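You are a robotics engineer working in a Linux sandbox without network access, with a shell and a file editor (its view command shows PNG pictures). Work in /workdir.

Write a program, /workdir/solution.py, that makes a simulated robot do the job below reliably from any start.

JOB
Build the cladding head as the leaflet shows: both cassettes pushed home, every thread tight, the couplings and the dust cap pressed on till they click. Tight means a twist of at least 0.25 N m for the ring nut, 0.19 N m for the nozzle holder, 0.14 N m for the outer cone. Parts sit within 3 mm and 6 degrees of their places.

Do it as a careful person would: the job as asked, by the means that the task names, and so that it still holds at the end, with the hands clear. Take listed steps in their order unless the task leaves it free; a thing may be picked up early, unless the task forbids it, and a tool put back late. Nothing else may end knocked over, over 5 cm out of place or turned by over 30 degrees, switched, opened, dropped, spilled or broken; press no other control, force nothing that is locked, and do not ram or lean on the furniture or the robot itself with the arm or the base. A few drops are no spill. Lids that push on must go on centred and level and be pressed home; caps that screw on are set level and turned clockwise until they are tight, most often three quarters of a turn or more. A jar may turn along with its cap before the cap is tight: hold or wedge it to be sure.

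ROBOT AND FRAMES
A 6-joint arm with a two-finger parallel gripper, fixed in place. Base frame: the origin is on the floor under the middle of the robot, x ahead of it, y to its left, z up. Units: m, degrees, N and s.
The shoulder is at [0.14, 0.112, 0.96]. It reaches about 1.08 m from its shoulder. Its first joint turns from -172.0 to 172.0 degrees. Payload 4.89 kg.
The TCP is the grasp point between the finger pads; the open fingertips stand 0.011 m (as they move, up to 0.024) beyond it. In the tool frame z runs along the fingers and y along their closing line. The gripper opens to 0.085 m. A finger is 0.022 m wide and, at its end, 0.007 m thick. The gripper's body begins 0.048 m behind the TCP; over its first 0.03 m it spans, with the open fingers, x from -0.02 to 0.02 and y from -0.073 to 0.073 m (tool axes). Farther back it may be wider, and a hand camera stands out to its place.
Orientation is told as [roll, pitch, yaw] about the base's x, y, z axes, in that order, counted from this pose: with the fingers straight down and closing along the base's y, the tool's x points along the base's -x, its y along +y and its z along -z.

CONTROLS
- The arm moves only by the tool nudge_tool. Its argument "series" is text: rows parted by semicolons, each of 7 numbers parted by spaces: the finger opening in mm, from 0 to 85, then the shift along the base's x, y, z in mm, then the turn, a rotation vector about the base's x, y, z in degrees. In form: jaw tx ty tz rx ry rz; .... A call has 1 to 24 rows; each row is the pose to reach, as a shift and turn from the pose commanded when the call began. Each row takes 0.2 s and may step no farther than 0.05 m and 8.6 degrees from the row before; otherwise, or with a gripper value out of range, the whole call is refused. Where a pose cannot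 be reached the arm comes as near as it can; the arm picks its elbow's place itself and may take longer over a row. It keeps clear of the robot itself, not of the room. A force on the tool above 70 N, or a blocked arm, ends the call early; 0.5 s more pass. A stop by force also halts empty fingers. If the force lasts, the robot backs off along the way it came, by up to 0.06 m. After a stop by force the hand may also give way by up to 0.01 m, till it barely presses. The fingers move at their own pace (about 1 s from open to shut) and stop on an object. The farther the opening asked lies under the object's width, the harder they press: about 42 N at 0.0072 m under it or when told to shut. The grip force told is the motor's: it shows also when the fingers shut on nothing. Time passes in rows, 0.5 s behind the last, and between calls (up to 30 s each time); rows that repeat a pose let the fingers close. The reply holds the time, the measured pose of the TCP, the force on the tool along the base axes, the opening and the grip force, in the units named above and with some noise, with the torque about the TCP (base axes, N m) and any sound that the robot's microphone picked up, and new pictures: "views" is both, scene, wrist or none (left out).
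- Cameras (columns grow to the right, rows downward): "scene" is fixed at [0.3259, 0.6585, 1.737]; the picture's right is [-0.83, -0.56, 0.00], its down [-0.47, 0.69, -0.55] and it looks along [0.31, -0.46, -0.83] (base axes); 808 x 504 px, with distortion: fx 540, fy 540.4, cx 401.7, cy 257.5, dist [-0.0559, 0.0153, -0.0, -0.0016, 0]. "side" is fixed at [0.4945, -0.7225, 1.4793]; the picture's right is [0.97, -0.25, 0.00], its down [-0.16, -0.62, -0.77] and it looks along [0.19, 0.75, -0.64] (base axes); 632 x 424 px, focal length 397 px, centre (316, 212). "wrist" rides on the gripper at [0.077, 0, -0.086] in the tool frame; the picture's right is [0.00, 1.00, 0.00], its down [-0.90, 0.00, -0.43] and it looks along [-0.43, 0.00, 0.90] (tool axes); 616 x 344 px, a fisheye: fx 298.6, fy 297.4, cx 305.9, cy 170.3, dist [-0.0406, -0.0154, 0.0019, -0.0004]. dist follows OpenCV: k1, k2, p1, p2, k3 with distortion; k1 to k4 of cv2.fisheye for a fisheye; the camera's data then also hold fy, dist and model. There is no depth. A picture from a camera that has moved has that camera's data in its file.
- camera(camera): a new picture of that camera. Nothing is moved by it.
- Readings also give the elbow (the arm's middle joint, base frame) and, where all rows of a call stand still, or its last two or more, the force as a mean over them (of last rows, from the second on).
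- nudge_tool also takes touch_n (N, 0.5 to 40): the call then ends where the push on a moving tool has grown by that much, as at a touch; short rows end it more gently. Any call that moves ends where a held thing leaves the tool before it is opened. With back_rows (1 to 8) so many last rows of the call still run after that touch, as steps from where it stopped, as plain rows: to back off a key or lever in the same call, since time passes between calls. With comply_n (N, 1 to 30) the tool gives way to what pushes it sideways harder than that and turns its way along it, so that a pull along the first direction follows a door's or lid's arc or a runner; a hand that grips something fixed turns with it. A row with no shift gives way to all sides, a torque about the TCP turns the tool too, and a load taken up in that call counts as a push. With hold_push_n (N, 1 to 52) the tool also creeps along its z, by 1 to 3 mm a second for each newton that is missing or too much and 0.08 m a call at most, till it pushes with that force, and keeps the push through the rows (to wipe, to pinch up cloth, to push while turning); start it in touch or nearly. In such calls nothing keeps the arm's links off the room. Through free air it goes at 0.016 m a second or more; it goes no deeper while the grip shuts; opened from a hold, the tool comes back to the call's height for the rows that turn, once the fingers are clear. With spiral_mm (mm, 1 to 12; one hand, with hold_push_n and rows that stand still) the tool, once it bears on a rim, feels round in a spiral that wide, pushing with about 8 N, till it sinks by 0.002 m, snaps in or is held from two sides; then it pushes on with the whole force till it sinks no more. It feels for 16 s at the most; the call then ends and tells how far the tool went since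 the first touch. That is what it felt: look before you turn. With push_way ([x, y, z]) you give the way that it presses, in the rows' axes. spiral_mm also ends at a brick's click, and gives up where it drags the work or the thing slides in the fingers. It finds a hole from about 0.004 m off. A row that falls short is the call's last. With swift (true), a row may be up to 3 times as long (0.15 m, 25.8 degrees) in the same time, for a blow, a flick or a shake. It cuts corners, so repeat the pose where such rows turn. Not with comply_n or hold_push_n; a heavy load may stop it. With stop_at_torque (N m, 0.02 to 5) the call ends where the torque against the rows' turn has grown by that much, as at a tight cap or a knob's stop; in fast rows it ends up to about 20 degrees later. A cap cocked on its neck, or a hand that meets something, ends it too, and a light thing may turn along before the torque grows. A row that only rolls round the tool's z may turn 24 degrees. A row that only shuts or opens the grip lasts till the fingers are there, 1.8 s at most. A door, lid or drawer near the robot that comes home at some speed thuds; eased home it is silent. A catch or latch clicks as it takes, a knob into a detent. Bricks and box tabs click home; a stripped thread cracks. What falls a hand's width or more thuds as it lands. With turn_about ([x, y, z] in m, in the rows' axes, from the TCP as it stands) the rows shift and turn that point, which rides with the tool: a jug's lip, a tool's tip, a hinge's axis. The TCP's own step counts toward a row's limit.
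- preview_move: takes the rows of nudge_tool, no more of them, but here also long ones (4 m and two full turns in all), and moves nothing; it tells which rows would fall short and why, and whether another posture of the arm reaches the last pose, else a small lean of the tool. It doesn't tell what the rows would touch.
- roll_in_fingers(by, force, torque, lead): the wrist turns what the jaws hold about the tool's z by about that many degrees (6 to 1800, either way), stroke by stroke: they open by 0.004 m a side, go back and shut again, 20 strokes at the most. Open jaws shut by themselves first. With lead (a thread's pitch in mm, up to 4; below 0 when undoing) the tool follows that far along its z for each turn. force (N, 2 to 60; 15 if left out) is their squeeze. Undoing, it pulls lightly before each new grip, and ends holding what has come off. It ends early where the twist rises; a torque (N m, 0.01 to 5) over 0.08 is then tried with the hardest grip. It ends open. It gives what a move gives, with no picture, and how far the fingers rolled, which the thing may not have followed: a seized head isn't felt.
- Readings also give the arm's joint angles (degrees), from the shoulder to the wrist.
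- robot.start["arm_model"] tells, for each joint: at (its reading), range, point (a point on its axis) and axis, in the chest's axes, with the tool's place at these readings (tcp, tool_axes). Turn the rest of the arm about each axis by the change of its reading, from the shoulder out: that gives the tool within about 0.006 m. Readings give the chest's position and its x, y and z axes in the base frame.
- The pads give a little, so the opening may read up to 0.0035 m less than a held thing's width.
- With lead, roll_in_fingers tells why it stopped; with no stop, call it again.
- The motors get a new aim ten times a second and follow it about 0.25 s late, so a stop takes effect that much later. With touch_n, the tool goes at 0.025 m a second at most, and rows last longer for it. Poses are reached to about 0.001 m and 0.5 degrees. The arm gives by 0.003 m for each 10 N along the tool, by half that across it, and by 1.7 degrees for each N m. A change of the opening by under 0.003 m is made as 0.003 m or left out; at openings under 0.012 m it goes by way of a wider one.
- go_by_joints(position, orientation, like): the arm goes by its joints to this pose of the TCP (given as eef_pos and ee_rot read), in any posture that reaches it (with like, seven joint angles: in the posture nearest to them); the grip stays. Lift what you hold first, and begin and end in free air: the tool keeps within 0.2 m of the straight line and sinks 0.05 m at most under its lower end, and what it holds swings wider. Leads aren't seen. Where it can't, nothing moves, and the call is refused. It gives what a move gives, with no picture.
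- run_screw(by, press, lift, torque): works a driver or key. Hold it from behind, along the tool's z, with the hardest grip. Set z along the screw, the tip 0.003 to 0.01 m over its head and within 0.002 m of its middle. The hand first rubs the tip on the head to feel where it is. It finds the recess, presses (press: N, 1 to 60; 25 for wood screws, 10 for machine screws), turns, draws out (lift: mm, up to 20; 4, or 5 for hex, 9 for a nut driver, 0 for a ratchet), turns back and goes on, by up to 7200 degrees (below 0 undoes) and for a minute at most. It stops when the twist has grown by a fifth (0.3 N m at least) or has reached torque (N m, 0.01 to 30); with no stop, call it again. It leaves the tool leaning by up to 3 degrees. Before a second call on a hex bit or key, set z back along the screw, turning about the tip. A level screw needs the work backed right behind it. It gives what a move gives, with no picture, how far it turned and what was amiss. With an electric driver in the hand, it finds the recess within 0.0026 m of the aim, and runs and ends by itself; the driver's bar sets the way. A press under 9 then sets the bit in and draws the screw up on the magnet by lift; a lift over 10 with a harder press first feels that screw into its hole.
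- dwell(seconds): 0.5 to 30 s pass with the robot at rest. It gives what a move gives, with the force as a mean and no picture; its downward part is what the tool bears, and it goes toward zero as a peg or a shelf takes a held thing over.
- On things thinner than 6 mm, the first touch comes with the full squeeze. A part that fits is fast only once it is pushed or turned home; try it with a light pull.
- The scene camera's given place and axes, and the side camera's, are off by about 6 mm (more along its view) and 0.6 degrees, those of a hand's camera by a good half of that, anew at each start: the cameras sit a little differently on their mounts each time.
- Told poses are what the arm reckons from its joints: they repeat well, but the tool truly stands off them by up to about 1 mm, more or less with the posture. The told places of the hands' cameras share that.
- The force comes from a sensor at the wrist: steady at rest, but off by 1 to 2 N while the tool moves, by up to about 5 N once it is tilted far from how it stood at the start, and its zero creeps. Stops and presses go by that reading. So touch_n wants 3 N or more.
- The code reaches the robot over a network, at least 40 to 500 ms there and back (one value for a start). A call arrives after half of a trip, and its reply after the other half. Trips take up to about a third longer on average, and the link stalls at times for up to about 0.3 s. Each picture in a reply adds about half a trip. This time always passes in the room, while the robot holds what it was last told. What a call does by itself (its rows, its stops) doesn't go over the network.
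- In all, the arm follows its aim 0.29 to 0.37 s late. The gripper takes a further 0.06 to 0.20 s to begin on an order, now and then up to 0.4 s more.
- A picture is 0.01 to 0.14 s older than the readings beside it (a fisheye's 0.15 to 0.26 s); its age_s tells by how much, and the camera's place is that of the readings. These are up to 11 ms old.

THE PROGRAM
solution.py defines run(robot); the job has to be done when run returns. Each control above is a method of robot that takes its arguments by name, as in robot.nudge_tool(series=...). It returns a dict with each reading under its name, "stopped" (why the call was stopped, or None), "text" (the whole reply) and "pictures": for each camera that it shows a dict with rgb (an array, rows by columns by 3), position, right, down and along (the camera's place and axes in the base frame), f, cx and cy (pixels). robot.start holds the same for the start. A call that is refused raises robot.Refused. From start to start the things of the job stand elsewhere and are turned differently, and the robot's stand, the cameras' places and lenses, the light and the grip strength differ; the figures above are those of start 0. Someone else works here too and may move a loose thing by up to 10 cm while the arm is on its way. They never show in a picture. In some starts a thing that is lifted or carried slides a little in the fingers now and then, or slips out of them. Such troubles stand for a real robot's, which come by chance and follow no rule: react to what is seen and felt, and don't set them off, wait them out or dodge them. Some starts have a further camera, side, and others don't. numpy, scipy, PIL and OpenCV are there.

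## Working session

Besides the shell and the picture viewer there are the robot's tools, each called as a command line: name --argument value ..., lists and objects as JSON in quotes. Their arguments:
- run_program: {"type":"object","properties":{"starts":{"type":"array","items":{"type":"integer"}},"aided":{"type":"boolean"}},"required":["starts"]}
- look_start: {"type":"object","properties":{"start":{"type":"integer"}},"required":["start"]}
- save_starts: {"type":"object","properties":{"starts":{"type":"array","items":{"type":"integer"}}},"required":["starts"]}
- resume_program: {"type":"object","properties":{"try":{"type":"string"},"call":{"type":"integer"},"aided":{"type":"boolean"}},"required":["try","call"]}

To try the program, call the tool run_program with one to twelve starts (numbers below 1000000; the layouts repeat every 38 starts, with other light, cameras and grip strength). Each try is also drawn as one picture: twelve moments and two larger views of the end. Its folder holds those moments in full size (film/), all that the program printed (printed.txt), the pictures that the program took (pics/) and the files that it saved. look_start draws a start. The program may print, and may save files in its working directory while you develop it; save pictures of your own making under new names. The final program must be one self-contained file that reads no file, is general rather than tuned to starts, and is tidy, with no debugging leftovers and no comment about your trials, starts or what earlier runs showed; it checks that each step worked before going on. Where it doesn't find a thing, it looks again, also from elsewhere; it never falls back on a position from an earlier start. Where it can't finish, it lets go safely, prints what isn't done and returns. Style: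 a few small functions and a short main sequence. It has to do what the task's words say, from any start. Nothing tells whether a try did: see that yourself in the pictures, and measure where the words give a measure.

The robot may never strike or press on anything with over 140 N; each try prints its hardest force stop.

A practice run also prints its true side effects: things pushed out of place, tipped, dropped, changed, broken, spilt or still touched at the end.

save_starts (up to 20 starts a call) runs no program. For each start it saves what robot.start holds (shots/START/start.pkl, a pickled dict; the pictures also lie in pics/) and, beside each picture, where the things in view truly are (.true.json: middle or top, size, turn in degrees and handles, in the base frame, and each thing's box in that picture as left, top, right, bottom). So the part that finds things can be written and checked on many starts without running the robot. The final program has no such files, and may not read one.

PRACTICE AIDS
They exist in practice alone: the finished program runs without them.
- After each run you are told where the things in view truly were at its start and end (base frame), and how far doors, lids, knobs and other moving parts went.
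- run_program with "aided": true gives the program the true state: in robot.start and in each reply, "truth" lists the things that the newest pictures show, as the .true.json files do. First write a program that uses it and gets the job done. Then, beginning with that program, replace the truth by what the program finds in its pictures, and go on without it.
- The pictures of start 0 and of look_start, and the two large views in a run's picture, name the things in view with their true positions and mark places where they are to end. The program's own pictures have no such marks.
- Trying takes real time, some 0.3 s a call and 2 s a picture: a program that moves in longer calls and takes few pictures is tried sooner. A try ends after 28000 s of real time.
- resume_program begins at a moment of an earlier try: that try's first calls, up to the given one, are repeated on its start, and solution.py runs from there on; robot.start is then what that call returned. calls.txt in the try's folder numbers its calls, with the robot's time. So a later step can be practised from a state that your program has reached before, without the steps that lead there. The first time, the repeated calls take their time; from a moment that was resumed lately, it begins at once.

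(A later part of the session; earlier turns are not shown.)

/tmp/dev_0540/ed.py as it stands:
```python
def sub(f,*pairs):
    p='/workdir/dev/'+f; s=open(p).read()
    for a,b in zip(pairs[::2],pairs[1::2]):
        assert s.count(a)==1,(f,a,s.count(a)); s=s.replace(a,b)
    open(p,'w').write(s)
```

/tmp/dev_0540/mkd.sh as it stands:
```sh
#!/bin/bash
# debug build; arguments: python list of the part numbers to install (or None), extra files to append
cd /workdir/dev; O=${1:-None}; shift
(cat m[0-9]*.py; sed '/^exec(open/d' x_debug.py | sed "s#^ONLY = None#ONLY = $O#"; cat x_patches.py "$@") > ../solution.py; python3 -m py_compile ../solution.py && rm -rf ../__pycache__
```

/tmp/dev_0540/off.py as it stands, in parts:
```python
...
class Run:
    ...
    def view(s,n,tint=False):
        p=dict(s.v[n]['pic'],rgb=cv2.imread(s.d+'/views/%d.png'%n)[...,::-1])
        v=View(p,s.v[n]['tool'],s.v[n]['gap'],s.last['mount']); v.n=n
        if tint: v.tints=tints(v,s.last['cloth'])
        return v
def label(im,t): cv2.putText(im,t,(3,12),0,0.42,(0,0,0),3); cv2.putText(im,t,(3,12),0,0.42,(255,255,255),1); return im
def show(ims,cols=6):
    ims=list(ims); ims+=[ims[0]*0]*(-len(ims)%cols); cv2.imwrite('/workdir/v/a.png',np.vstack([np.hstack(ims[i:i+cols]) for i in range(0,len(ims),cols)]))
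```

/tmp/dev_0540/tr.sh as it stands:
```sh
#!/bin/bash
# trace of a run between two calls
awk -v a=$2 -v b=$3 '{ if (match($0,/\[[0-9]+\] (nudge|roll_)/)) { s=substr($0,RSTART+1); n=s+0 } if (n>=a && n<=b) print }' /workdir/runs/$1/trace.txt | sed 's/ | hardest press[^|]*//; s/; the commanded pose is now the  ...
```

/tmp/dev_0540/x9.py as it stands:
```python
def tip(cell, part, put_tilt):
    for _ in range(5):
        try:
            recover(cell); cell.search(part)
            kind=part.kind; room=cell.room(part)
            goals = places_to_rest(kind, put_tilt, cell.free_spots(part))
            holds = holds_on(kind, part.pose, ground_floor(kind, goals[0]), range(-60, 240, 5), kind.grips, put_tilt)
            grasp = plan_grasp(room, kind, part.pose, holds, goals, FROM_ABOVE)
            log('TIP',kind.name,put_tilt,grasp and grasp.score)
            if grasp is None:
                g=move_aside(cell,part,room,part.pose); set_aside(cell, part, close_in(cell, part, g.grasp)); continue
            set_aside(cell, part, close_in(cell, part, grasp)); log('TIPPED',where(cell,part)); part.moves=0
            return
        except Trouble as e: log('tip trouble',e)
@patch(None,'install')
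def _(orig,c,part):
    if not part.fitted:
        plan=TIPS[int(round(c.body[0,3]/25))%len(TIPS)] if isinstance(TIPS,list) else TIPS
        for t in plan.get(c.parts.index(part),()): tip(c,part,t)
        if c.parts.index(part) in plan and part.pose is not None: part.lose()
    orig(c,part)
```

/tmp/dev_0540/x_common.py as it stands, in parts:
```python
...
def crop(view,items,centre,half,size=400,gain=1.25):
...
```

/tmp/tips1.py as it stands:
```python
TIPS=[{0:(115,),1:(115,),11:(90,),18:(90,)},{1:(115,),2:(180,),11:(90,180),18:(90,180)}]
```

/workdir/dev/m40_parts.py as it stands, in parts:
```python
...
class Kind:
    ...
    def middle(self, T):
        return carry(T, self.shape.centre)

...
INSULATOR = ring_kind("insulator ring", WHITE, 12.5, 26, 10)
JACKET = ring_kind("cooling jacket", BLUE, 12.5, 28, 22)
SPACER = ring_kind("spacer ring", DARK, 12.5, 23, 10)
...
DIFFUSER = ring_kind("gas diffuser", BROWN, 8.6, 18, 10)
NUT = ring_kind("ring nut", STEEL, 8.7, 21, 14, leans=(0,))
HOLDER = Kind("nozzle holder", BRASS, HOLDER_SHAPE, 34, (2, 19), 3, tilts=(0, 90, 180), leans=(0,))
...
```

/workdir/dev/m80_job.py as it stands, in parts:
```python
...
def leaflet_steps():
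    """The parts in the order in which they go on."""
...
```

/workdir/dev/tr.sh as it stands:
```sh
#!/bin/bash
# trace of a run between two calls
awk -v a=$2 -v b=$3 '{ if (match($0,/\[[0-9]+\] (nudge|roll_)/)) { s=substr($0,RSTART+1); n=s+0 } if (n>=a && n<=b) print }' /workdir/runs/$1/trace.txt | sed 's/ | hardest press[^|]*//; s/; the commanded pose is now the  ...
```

```bash
cd /workdir; cat > /tmp/h.py <<'E'
exec(open('/workdir/dev/off.py').read())
ims=[]
for run,idx,after in (('031_start10',8,374),('031_start26',6,279),('031_start31',1,88),('031_start31',10,958),('031_start11',8,399),('031_start21',8,381),('031_start11',7,327),('031_start35',6,280)):
    R=Run(run); es=[e for e in R.events if e['tag']=='confirm' and e['part']==idx and e['view']>after]
    if run=='031_start31' and idx==1: es=es[-3:]
    e=es[0]; k=leaflet_steps()[idx].kind; v=R.view(e['view']); T=e['T']
    ims.append(label(crop(v,[(k.shape,T)],k.middle(T),k.shape.radius+25,300,1.3),'%s %d'%(run[4:],v.n)))
show(ims,4)
E
python3 /tmp/h.py; dev/tr.sh 031_start21 471 500 120 | grep -v "^\["; grep -A400 "DROPPED jet carrier" runs/031_start10/trace.txt | grep -v "\] nudge" | cut -c1-140 | head -24
```

```text
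![471]  p [775.9 200.5 960.9] gap 50.5/0.00 g 0 F [ 0.1 -1.1 -0.9] heard: thud, thud, thud
DROPPED nozzle holder at [  0.   0. 208.]
TROUBLE Trouble('the nozzle holder slipped out')
LOST nozzle holder recover
seated nozzle holder 3 views 1.15 score 0.18
LOST nozzle holder look_at_seat
STOCK of 3 views rack (776 -130 750.0 t0 h-0)
SEARCHED window cassette None
SEARCHED red coupling None
SEARCHED blue coupling None
SEARCHED nozzle holder None
STOCK of 11 views rack (775 -130 750.0 t0 h-0)
SEARCHED window cassette None
SEARCHED red coupling None
SEARCHED blue coupling None
SEARCHED nozzle holder None
seated nozzle holder 3 views 1.01 score 0.15
LOST nozzle holder look_at_seat
DROPPED jet carrier at [ 18.  37. 291.]
  TROUBLE Trouble('the jet carrier slipped out')
  LOST jet carrier recover
  STOCK of 3 views rack (675 20 750.0 t0 h-0)
  SEARCHED jet carrier (853 600 767.8 t0 h1)
 PLAN 0.1s jet carrier seat 0.59 0.59 25d 25d w 44 open 58 from (853 600 767.8 t0 h1)
  confirm jet carrier NO [-0. -0. -0.] match 0.04 like 0.43
  LOST jet carrier close_in
  TROUBLE Changed('the jet carrier is not where it was')
  STOCK of 3 views rack (675 20 750.0 t0 h-0)
  SEARCHED jet carrier (845 593 774.8 t0 h-1)
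 PLAN 0.2s jet carrier seat 0.80 0.80 25d 25d w 44 open 58 from (845 593 774.8 t0 h-1)
  confirm jet carrier [-0.17 -3.5  -0.  ] [ 0.   -0.   -3.88] match 0.31 like 0.58
  TROUBLE Changed('the jet carrier lies differently')
 PLAN 0.2s jet carrier seat 0.80 0.80 25d 25d w 44 open 58 from (845 590 774.8 t0 h-5)
  confirm jet carrier [-0.12  0.09 -0.  ] [ 0.   -0.    0.02] match 0.33 like 0.52
  LOST jet carrier grip
  TROUBLE Trouble('the jet carrier was missed')
  STOCK of 11 views rack (675 20 750.0 t0 h-0)
  SEARCHED jet carrier (845 590 774.3 t0 h-5)
 PLAN 0.2s jet carrier seat 0.80 0.80 25d 25d w 44 open 58 from (845 590 774.3 t0 h-5)
  confirm jet carrier [ 0.18  0.23 -0.  ] [ 0.   -0.   -0.03] match 0.33 like 0.60
  LOST jet carrier grip
  TROUBLE Trouble('the jet carrier was missed')
```

View /workdir/v/a.png

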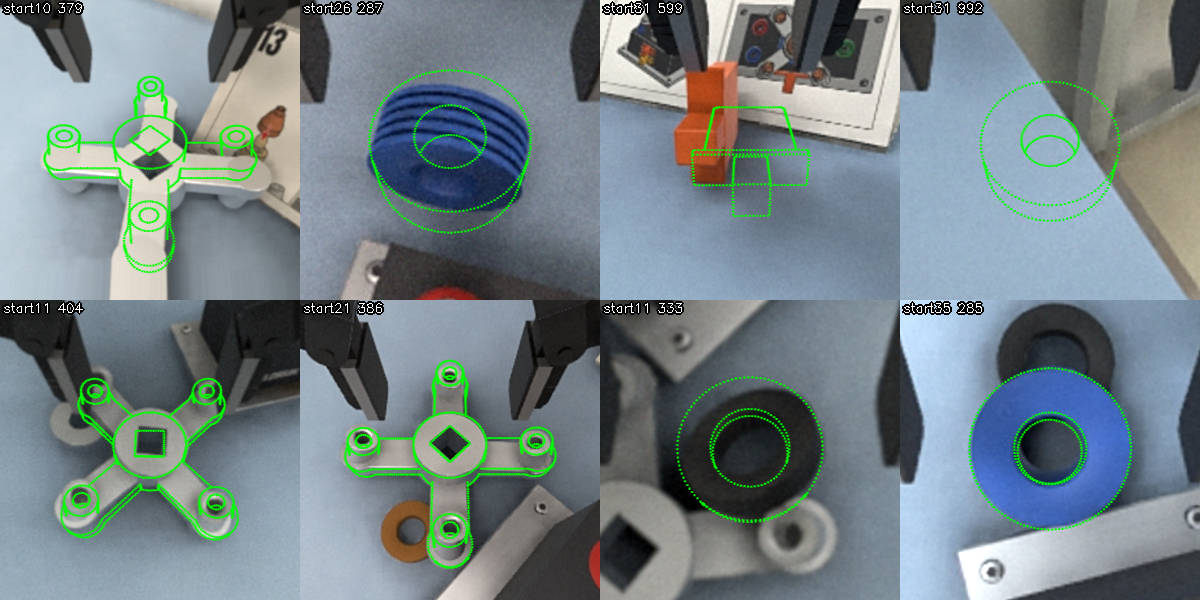

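```bash
cd /workdir; ls runs/031_start21/film | tail -3; python3 - <<'E'
import cv2,numpy as np,glob
r='runs/031_start21/'
ns=sorted(int(f.split('/')[-1][:-4]) for f in glob.glob(r+'views/*'))
ns=[n for n in ns if 471<n<492]; print(ns)
ims=[cv2.imread(r+'views/%d.png'%n) for n in (ns[4],ns[8],ns[9],ns[11])]
cv2.imwrite('v/a.png',np.vstack([np.hstack(ims[:2]),np.hstack(ims[2:])]))
E
```

```text
09_1473s.png
10_1856s.png
11_2062s.png
[473, 474, 475, 476, 477, 478, 479, 480, 481, 482, 483, 484, 486, 487, 488, 489, 490]
```

View /workdir/v/a.png

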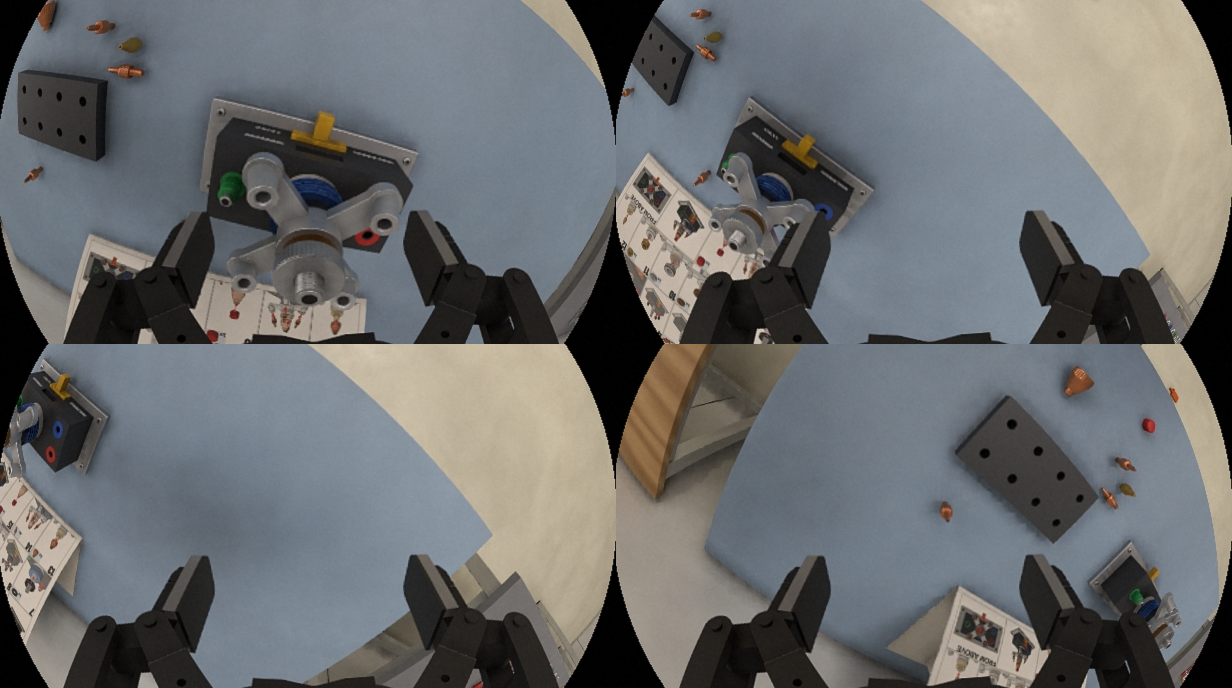

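```bash
cd /workdir/dev; python3 - <<'E'
exec(open('/workdir/dev/ed.py').read())
sub('m40_parts.py','BLUE, 12.5, 28, 22)','BLUE, 12.5, 28, 22, tilts=(0, 90))','8.7, 21, 14, leans=(0,))','8.7, 21, 14, tilts=(0, 90), leans=(0,))')
E
echo "TIPS={6:(90,),10:(90,),18:(90,150)}" > /tmp/tips1.py; ./mkd.sh None x9.py /tmp/tips1.py; echo ok
```

```text
ok
```

run_program --starts '[35,10,1,33]'

```text
start 35: the program ran to its end; ended at 1847 s after 496 calls; force stops 0; side effects: none; picture: runs/032_start35/film.png
truly, at the start (base frame, m): lens cassette middle [0.83, 0.309, 0.747], turned 135.0 degrees; window cassette middle [0.575, 0.293, 0.747], turned 66.0 degrees; insulator ring middle [0.529, 0.44, 0.745], turned -117.0 degrees; cooling jacket middle [0.661, 0.516, 0.751], turned 115.0 degrees; spacer ring middle [0.725, 0.412, 0.745], turned -148.0 degrees; jet carrier middle [0.629, 0.682, 0.755], turned -133.0 degrees; gas diffuser middle [0.813, 0.398, 0.745], turned 125.0 degrees; inner cone middle [0.632, 0.133, 0.758], turned -114.0 degrees; powder jet middle [0.556, 0.143, 0.764], turned 88.0 degrees; powder jet middle [0.802, 0.104, 0.764], turned 104.0 degrees; powder jet middle [0.743, 0.051, 0.764], turned 9.0 degrees; powder jet middle [0.578, 0.047, 0.764], turned 132.0 degrees; blue coupling middle [0.896, -0.02, 0.748], turned -106.0 degrees; red coupling middle [0.839, -0.027, 0.748], turned 129.0 degrees; green coupling middle [0.826, 0.043, 0.748], turned -160.0 degrees; ring nut middle [0.613, 0.103, 0.747], turned -171.0 degrees
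truly, at the end (base frame, m): lens cassette middle [0.702, 0.25, 0.765], turned -90.0 degrees; window cassette middle [0.702, 0.25, 0.789], turned -90.0 degrees; insulator ring middle [0.725, 0.25, 0.811], turned -162.0 degrees; cooling jacket middle [0.725, 0.25, 0.827], turned 128.0 degrees; spacer ring middle [0.725, 0.25, 0.843], turned -148.0 degrees; jet carrier middle [0.725, 0.25, 0.863], turned -180.0 degrees; gas diffuser middle [0.725, 0.25, 0.877], turned 125.0 degrees; inner cone middle [0.725, 0.25, 0.936], turned -99.0 degrees; powder jet middle [0.76, 0.215, 0.883], turned 43.0 degrees; powder jet middle [0.69, 0.285, 0.883], turned 58.0 degrees; powder jet middle [0.76, 0.285, 0.883], turned 55.0 degrees; powder jet middle [0.69, 0.215, 0.883], turned -169.0 degrees; blue coupling middle [0.705, 0.312, 0.813], turned 100.0 degrees; red coupling middle [0.745, 0.312, 0.813], turned 171.0 degrees; green coupling middle [0.725, 0.187, 0.813], turned -37.0 degrees; ring nut middle [0.725, 0.25, 0.889], turned -69.0 degrees
The cladding head is built.
calls 496 clock 1847 real 914 cpu 100

start 10: the program ran to its end; ended at 1322 s after 375 calls; force stops 0; side effects: ch outer on the floor; picture: runs/032_start10/film.png
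truly, at the start (base frame, m): lens cassette middle [0.447, 0.281, 0.747], turned -15.0 degrees; window cassette middle [0.525, 0.143, 0.747], turned -153.0 degrees; insulator ring middle [0.556, 0.65, 0.745], turned 168.0 degrees; cooling jacket middle [0.593, 0.427, 0.751], turned -113.0 degrees; spacer ring middle [0.567, 0.541, 0.745], turned 55.0 degrees; jet carrier middle [0.694, 0.686, 0.755], turned 13.0 degrees; gas diffuser middle [0.724, 0.56, 0.745], turned 58.0 degrees; inner cone middle [0.75, 0.207, 0.758], turned 162.0 degrees; powder jet middle [0.865, 0.051, 0.764], turned 137.0 degrees; powder jet middle [0.541, -0.116, 0.764], turned -142.0 degrees; powder jet middle [0.646, 0.2, 0.764], turned 80.0 degrees; powder jet middle [0.653, 0.151, 0.764], turned 41.0 degrees; blue coupling middle [0.854, 0.1, 0.748], turned 3.0 degrees; red coupling middle [0.783, 0.143, 0.748], turned 74.0 degrees; green coupling middle [0.549, -0.024, 0.748], turned -151.0 degrees; ring nut middle [0.766, 0.397, 0.747], turned -13.0 degrees
truly, at the end (base frame, m): lens cassette middle [0.652, 0.35, 0.765], turned -90.0 degrees; window cassette middle [0.651, 0.35, 0.789], turned -90.0 degrees; insulator ring middle [0.675, 0.35, 0.811], turned -177.0 degrees; cooling jacket middle [0.675, 0.35, 0.827], turned 68.0 degrees; spacer ring middle [0.675, 0.35, 0.843], turned 40.0 degrees; jet carrier middle [0.675, 0.35, 0.863], turned 0.0 degrees; gas diffuser middle [0.675, 0.35, 0.877], turned 42.0 degrees; inner cone middle [0.675, 0.35, 0.936], turned 178.0 degrees; powder jet middle [0.865, 0.051, 0.764], turned 137.0 degrees; powder jet middle [0.541, -0.116, 0.764], turned -142.0 degrees; powder jet middle [0.646, 0.2, 0.764], turned 80.0 degrees; powder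 jet middle [0.653, 0.151, 0.764], turned 41.0 degrees; blue coupling middle [0.655, 0.412, 0.813], turned 91.0 degrees; red coupling middle [0.695, 0.412, 0.813], turned 104.0 degrees; green coupling middle [0.675, 0.288, 0.813], turned -30.0 degrees; ring nut middle [0.675, 0.35, 0.889], turned 147.0 degrees
  trouble at 21: the lens cassette slipped out
  trouble at 374: the outer cone was not found
Stopped: the outer cone was not found. Not done: outer cone, powder jet, powder jet, powder jet, powder jet, dust cap.
calls 375 clock 1322 real 686 cpu 107

start 1: the program ran to its end; ended at 1689 s after 490 calls; force stops 0; side effects: none; picture: runs/032_start1/film.png
truly, at the start (base frame, m): lens cassette middle [0.603, -0.181, 0.747], turned -7.0 degrees; window cassette middle [0.627, -0.59, 0.747], turned -69.0 degrees; insulator ring middle [0.673, -0.104, 0.745], turned 172.0 degrees; cooling jacket middle [0.748, -0.159, 0.751], turned -169.0 degrees; spacer ring middle [0.892, -0.258, 0.745], turned 12.0 degrees; jet carrier middle [0.956, -0.051, 0.755], turned -21.0 degrees; gas diffuser middle [0.721, -0.487, 0.745], turned -90.0 degrees; inner cone middle [0.555, -0.493, 0.758], turned -25.0 degrees; powder jet middle [0.566, -0.695, 0.764], turned 136.0 degrees; powder jet middle [0.468, -0.399, 0.764], turned 107.0 degrees; powder jet middle [0.502, -0.471, 0.764], turned 13.0 degrees; powder jet middle [0.445, -0.36, 0.764], turned 152.0 degrees; blue coupling middle [0.538, -0.756, 0.748], turned -41.0 degrees; red coupling middle [0.523, -0.606, 0.748], turned 167.0 degrees; green coupling middle [0.348, -0.509, 0.748], turned -99.0 degrees; ring nut middle [0.805, -0.33, 0.747], turned -32.0 degrees
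truly, at the end (base frame, m): lens cassette middle [0.637, -0.355, 0.765], turned -135.0 degrees; window cassette middle [0.638, -0.355, 0.789], turned -135.0 degrees; insulator ring middle [0.654, -0.371, 0.811], turned 127.0 degrees; cooling jacket middle [0.654, -0.372, 0.827], turned -119.0 degrees; spacer ring middle [0.654, -0.371, 0.843], turned -3.0 degrees; jet carrier middle [0.654, -0.372, 0.863], turned -45.0 degrees; gas diffuser middle [0.655, -0.371, 0.877], turned -61.0 degrees; inner cone middle [0.654, -0.371, 0.936], turned 4.0 degrees; powder jet middle [0.605, -0.372, 0.883], turned -163.0 degrees; powder jet middle [0.654, -0.322, 0.883], turned 77.0 degrees; powder jet middle [0.703, -0.372, 0.883], turned 76.0 degrees; powder jet middle [0.654, -0.421, 0.883], turned 124.0 degrees; blue coupling middle [0.684, -0.313, 0.812], turned 47.0 degrees; red coupling middle [0.712, -0.341, 0.813], turned 130.0 degrees; green coupling middle [0.61, -0.416, 0.813], turned -106.0 degrees; ring nut middle [0.654, -0.371, 0.889], turned -142.0 degrees
  trouble at 265: the ring nut slipped out
The cladding head is built.
calls 490 clock 1688 real 857 cpu 90

start 33: the program ran to its end; ended at 1807 s after 481 calls; force stops 0; side effects: none; picture: runs/032_start33/film.png
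truly, at the start (base frame, m): lens cassette middle [0.531, 0.597, 0.747], turned -48.0 degrees; window cassette middle [0.737, 0.226, 0.747], turned 73.0 degrees; insulator ring middle [0.478, 0.526, 0.745], turned 43.0 degrees; cooling jacket middle [0.484, 0.408, 0.751], turned -73.0 degrees; spacer ring middle [0.413, 0.458, 0.745], turned -159.0 degrees; jet carrier middle [0.325, 0.54, 0.755], turned 88.0 degrees; gas diffuser middle [0.554, 0.36, 0.745], turned -16.0 degrees; inner cone middle [0.795, 0.033, 0.758], turned -22.0 degrees; powder jet middle [0.716, 0.054, 0.764], turned -4.0 degrees; powder jet middle [0.78, 0.071, 0.764], turned 88.0 degrees; powder jet middle [0.795, 0.342, 0.764], turned -64.0 degrees; powder jet middle [0.715, 0.136, 0.764], turned -106.0 degrees; blue coupling middle [0.725, -0.029, 0.748], turned 82.0 degrees; red coupling middle [0.817, 0.112, 0.748], turned -28.0 degrees; green coupling middle [0.858, 0.01, 0.748], turned 169.0 degrees; ring nut middle [0.705, 0.492, 0.747], turned 36.0 degrees
truly, at the end (base frame, m): lens cassette middle [0.637, 0.355, 0.765], turned -45.0 degrees; window cassette middle [0.637, 0.355, 0.789], turned -45.0 degrees; insulator ring middle [0.654, 0.371, 0.811], turned 14.0 degrees; cooling jacket middle [0.654, 0.371, 0.827], turned -18.0 degrees; spacer ring middle [0.654, 0.371, 0.843], turned 171.0 degrees; jet carrier middle [0.655, 0.371, 0.863], turned 45.0 degrees; gas diffuser middle [0.654, 0.371, 0.877], turned -46.0 degrees; inner cone middle [0.654, 0.371, 0.936], turned 17.0 degrees; powder jet middle [0.704, 0.371, 0.883], turned -5.0 degrees; powder jet middle [0.654, 0.322, 0.883], turned -3.0 degrees; powder jet middle [0.605, 0.371, 0.883], turned -80.0 degrees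; powder jet middle [0.654, 0.421, 0.883], turned -15.0 degrees; blue coupling middle [0.596, 0.401, 0.813], turned 139.0 degrees; red coupling middle [0.624, 0.429, 0.813], turned 146.0 degrees; green coupling middle [0.698, 0.328, 0.813], turned -39.0 degrees; ring nut middle [0.654, 0.371, 0.889], turned 100.0 degrees
The cladding head is built.
calls 481 clock 1807 real 910 cpu 91
```

```bash
cd /workdir; grep -h "TIP\|tip tr" runs/032_*/trace.txt | paste - - - - ; dev/tr.sh 032_start10 14 30 150; grep "outer cone" runs/032_start10/trace.txt | head -8
```

```text
TIP cooling jacket 90 0.2317362524153386	TIPPED (726 -31 768.1 t90 h177)	TIP ring nut 90 0.10959097287635747	TIPPED (725 -35 761.1 t90 h177)
TIP dust cap 90 -0.5591310755367771	TIPPED (655 -139 749.8 t90 h166)	TIP dust cap 150 0.7972477803220083	TIPPED (649 -138 746.9 t180 h-13)
TIP cooling jacket 90 0.10132437822619474	TIPPED (635 -235 768.1 t90 h153)	TIP ring nut 90 0.1485333968491089	TIPPED (482 467 761.1 t90 h-132)
TIP cooling jacket 90 0.22989938969429144	TIPPED (509 566 768.1 t90 h-128)	TIP ring nut 90 0.0915417968735287	TIPPED (455 477 761.1 t90 h-130)
TIP dust cap 90 -0.5590960840504866	TIPPED (667 123 749.8 t90 h-169)	TIP dust cap 150 0.7973092365575779	TIPPED (662 123 746.9 t180 h11)
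TIP cooling jacket 90 0.21858448339407116	TIPPED (613 -281 768.1 t90 h153)	TIP ring nut 90 0.1239650600471585	TIPPED (612 -283 761.1 t90 h152)
TIP dust cap 90 -0.5590855433881216	TIPPED (536 392 749.8 t90 h-140)	TIP dust cap 150 0.7971721256799844	TIPPED (531 388 746.9 t180 h40)
[14]  p [682.4 335.4 955. ] gap 85.1/85.0 g 0 F [-0.1  0.5  0.5] 
SURVEY 38s body [674.99 350.06 739.98   0.01  -0.01  -0.03] mount [-0.98  3.   -1.79 -0.11 -0.07  0.02] leaf [209.88  40.06   1.25] rack (675 20 750.0
lens cassette (447 281 747.5 t0 h75)
window cassette (525 142 747.5 t0 h-62)
red coupling (783 143 747.9 t90 h-107)
blue coupling (853 101 747.9 t90 h-178)
green coupling (549 -24 747.9 t90 h29)
insulator ring (555 650 745.0 t0 h-0)
cooling jacket (593 427 751.0 t0 h1)
spacer ring (567 542 745.0 t0 h-0)
jet carrier (694 686 754.9 t0 h13)
gas diffuser (724 560 745.0 t0 h0)
ring nut (766 397 747.0 t0 h-0)
nozzle holder (544 255 754.0 t0 h0)
inner cone (750 207 758.2 t0 h0)
outer cone (441 156 751.6 t110 h-89)
powder jet (541 -116 763.7 t0 h-0)
powder jet (646 200 763.8 t0 h0)
powder jet (654 150 763.8 t0 h-0)
powder jet (865 51 763.7 t0 h-0)
dust cap (758 -62 746.9 t0 h0)
== 0 lens cassette call 14 t 44
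PLAN 3.1s lens cassette seat 0.79 0.79 10d 10d w 14 open 28 from (447 281 747.5 t0 h75)
[15]  p [436.7 243.7 818.2] gap 28.1/27.8 g 0 F [0.3 0.3 0.6] 
confirm lens cassette [0.15 0.5  0.  ] [-0.   -0.   -0.16] match 0.70 like 0.63
[16]  p [437.2 245.1 786.8] gap 28.1/27.8 g 0 F [0.7 0.  0.8] 
[17] touch_n=6 p [437.3 245.2 768.3] gap 28.1/27.8 g 0 F [0.8 0.4 0.4] 
[18]  p [437.4 245.2 768.3] gap 14.1/0.00 g 41 F [0.8 0.  0.5] 
[19]  p [436.3 244.9 775.2] gap 14.1/0.00 g 41 F [ 0.6  0.1 -0.8] 
[20]  p [436.7 245.  817.7] gap 14.1/0.00 g 41 F [ 0.8 -0.2 -0.8] 
![21]  p [449.3 253.2 842.2] gap 0.0/0.00 g 33 F [0.2 0.1 0.9] stopped in row 4: the held thing left the tool
TROUBLE Trouble('the lens cassette slipped out')
LOST lens cassette recover
[22]  p [449.3 253.1 842.1] gap 20.7/20.8 g 0 F [0.2 0.2 0.4] 
![23]  p [420.6 317.4 925. ] gap 85.1/85.0 g 0 F [-0.1  0.   0.4] heard: thud, thud
[24]  p [421.9 257.5 924.4] gap 85.1/85.0 g 0 F [-0.2  0.5 -0.1] 
[25]  p [477.7 236.7 924.8] gap 85.1/85.0 g 0 F [-0.2  0.2  0. ] 
LOST outer cone note_gone
STOCK of 3 views rack (675 20 750.0 t0 h0)
SEARCHED lens cassette (452 221 747.5 t0 h102)
SEARCHED outer cone None
[26]  p [406.3 195.3 924.8] gap 85.1/85.0 g 0 F [0.3 0.5 0.3] 
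[27]  p [405.2 194.7 924.6] gap 85.1/85.0 g 0 F [0.2 0.3 0.5] 
[28]  p [392.1 136.5 924.9] gap 85.1/85.0 g 0 F [0.2 0.5 0.5] 
[29]  p [444.  103.9 925.2] gap 85.1/85.0 g 0 F [-0.3  0.4  0.5] 
STOCK of 3 views rack (675 20 750.0 t0 h0)
SEARCHED outer cone None
PLAN 0.2s lens cassette seat 0.73 0.73 10d 10d w 14 open 28 from (452 221 747.5 t0 h102)
[30]  p [460.2 183.4 817.3] gap 27.8/27.8 g 0 F [0.6 0.  0.6] 
confirm lens cassette [-0.08  0.18  0.  ] [ 0.   -0.    0.03] match 0.68 like 0.75
    outer cone (441 156 751.6 t110 h-89)
  LOST outer cone note_gone
  SEARCHED outer cone None
  SEARCHED outer cone None
  SEARCHED outer cone None
  SEARCHED outer cone None
  SEARCHED outer cone None
== 13 outer cone call 325 t 1122
```

```bash
cd /workdir; ls; ls dev; cat dev/mkf.sh dev/mkd.sh; wc -l dev/m[0-9]*.py
```

```text
dev
pics
runs
shots
solution.py
start0
v
M0.npy
ba0.py
base0.py
bodies.pkl
cal.pkl
cstat.py
dstat.py
e1.py
e2.py
e3.py
ed.py
hs2.py
hstat.py
lstat.py
m00_head.py
m10_arm.py
m20_mesh.py
m30_view.py
m40_parts.py
m50_plan.py
m60_find.py
m65_table.py
m70_cell.py
m80_job.py
mk.sh
mkd.sh
mkf.sh
off.py
old
pstat.py
resurvey.py
sheet.py
sim.py
tools.py
tr.sh
truth.py
x1.py
x10.py
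x11.py
x12.py
x2.py
x3.py
x4.py
x5.py
x6.py
x7.py
x8.py
x9.py
x_cell.py
x_common.py
x_debug.py
x_patches.py
#!/bin/bash
cd /workdir/dev; cat m[0-9]*.py > ../solution.py; python3 -m py_compile ../solution.py && rm -rf ../__pycache__
#!/bin/bash
# debug build; arguments: python list of the part numbers to install (or None), extra files to append
cd /workdir/dev; O=${1:-None}; shift
(cat m[0-9]*.py; sed '/^exec(open/d' x_debug.py | sed "s#^ONLY = None#ONLY = $O#"; cat x_patches.py "$@") > ../solution.py; python3 -m py_compile ../solution.py && rm -rf ../__pycache__
  139 dev/m00_head.py
  109 dev/m10_arm.py
  100 dev/m20_mesh.py
  120 dev/m30_view.py
  138 dev/m40_parts.py
  291 dev/m50_plan.py
   48 dev/m60_find.py
  239 dev/m65_table.py
  280 dev/m70_cell.py
  432 dev/m80_job.py
 1896 total
```

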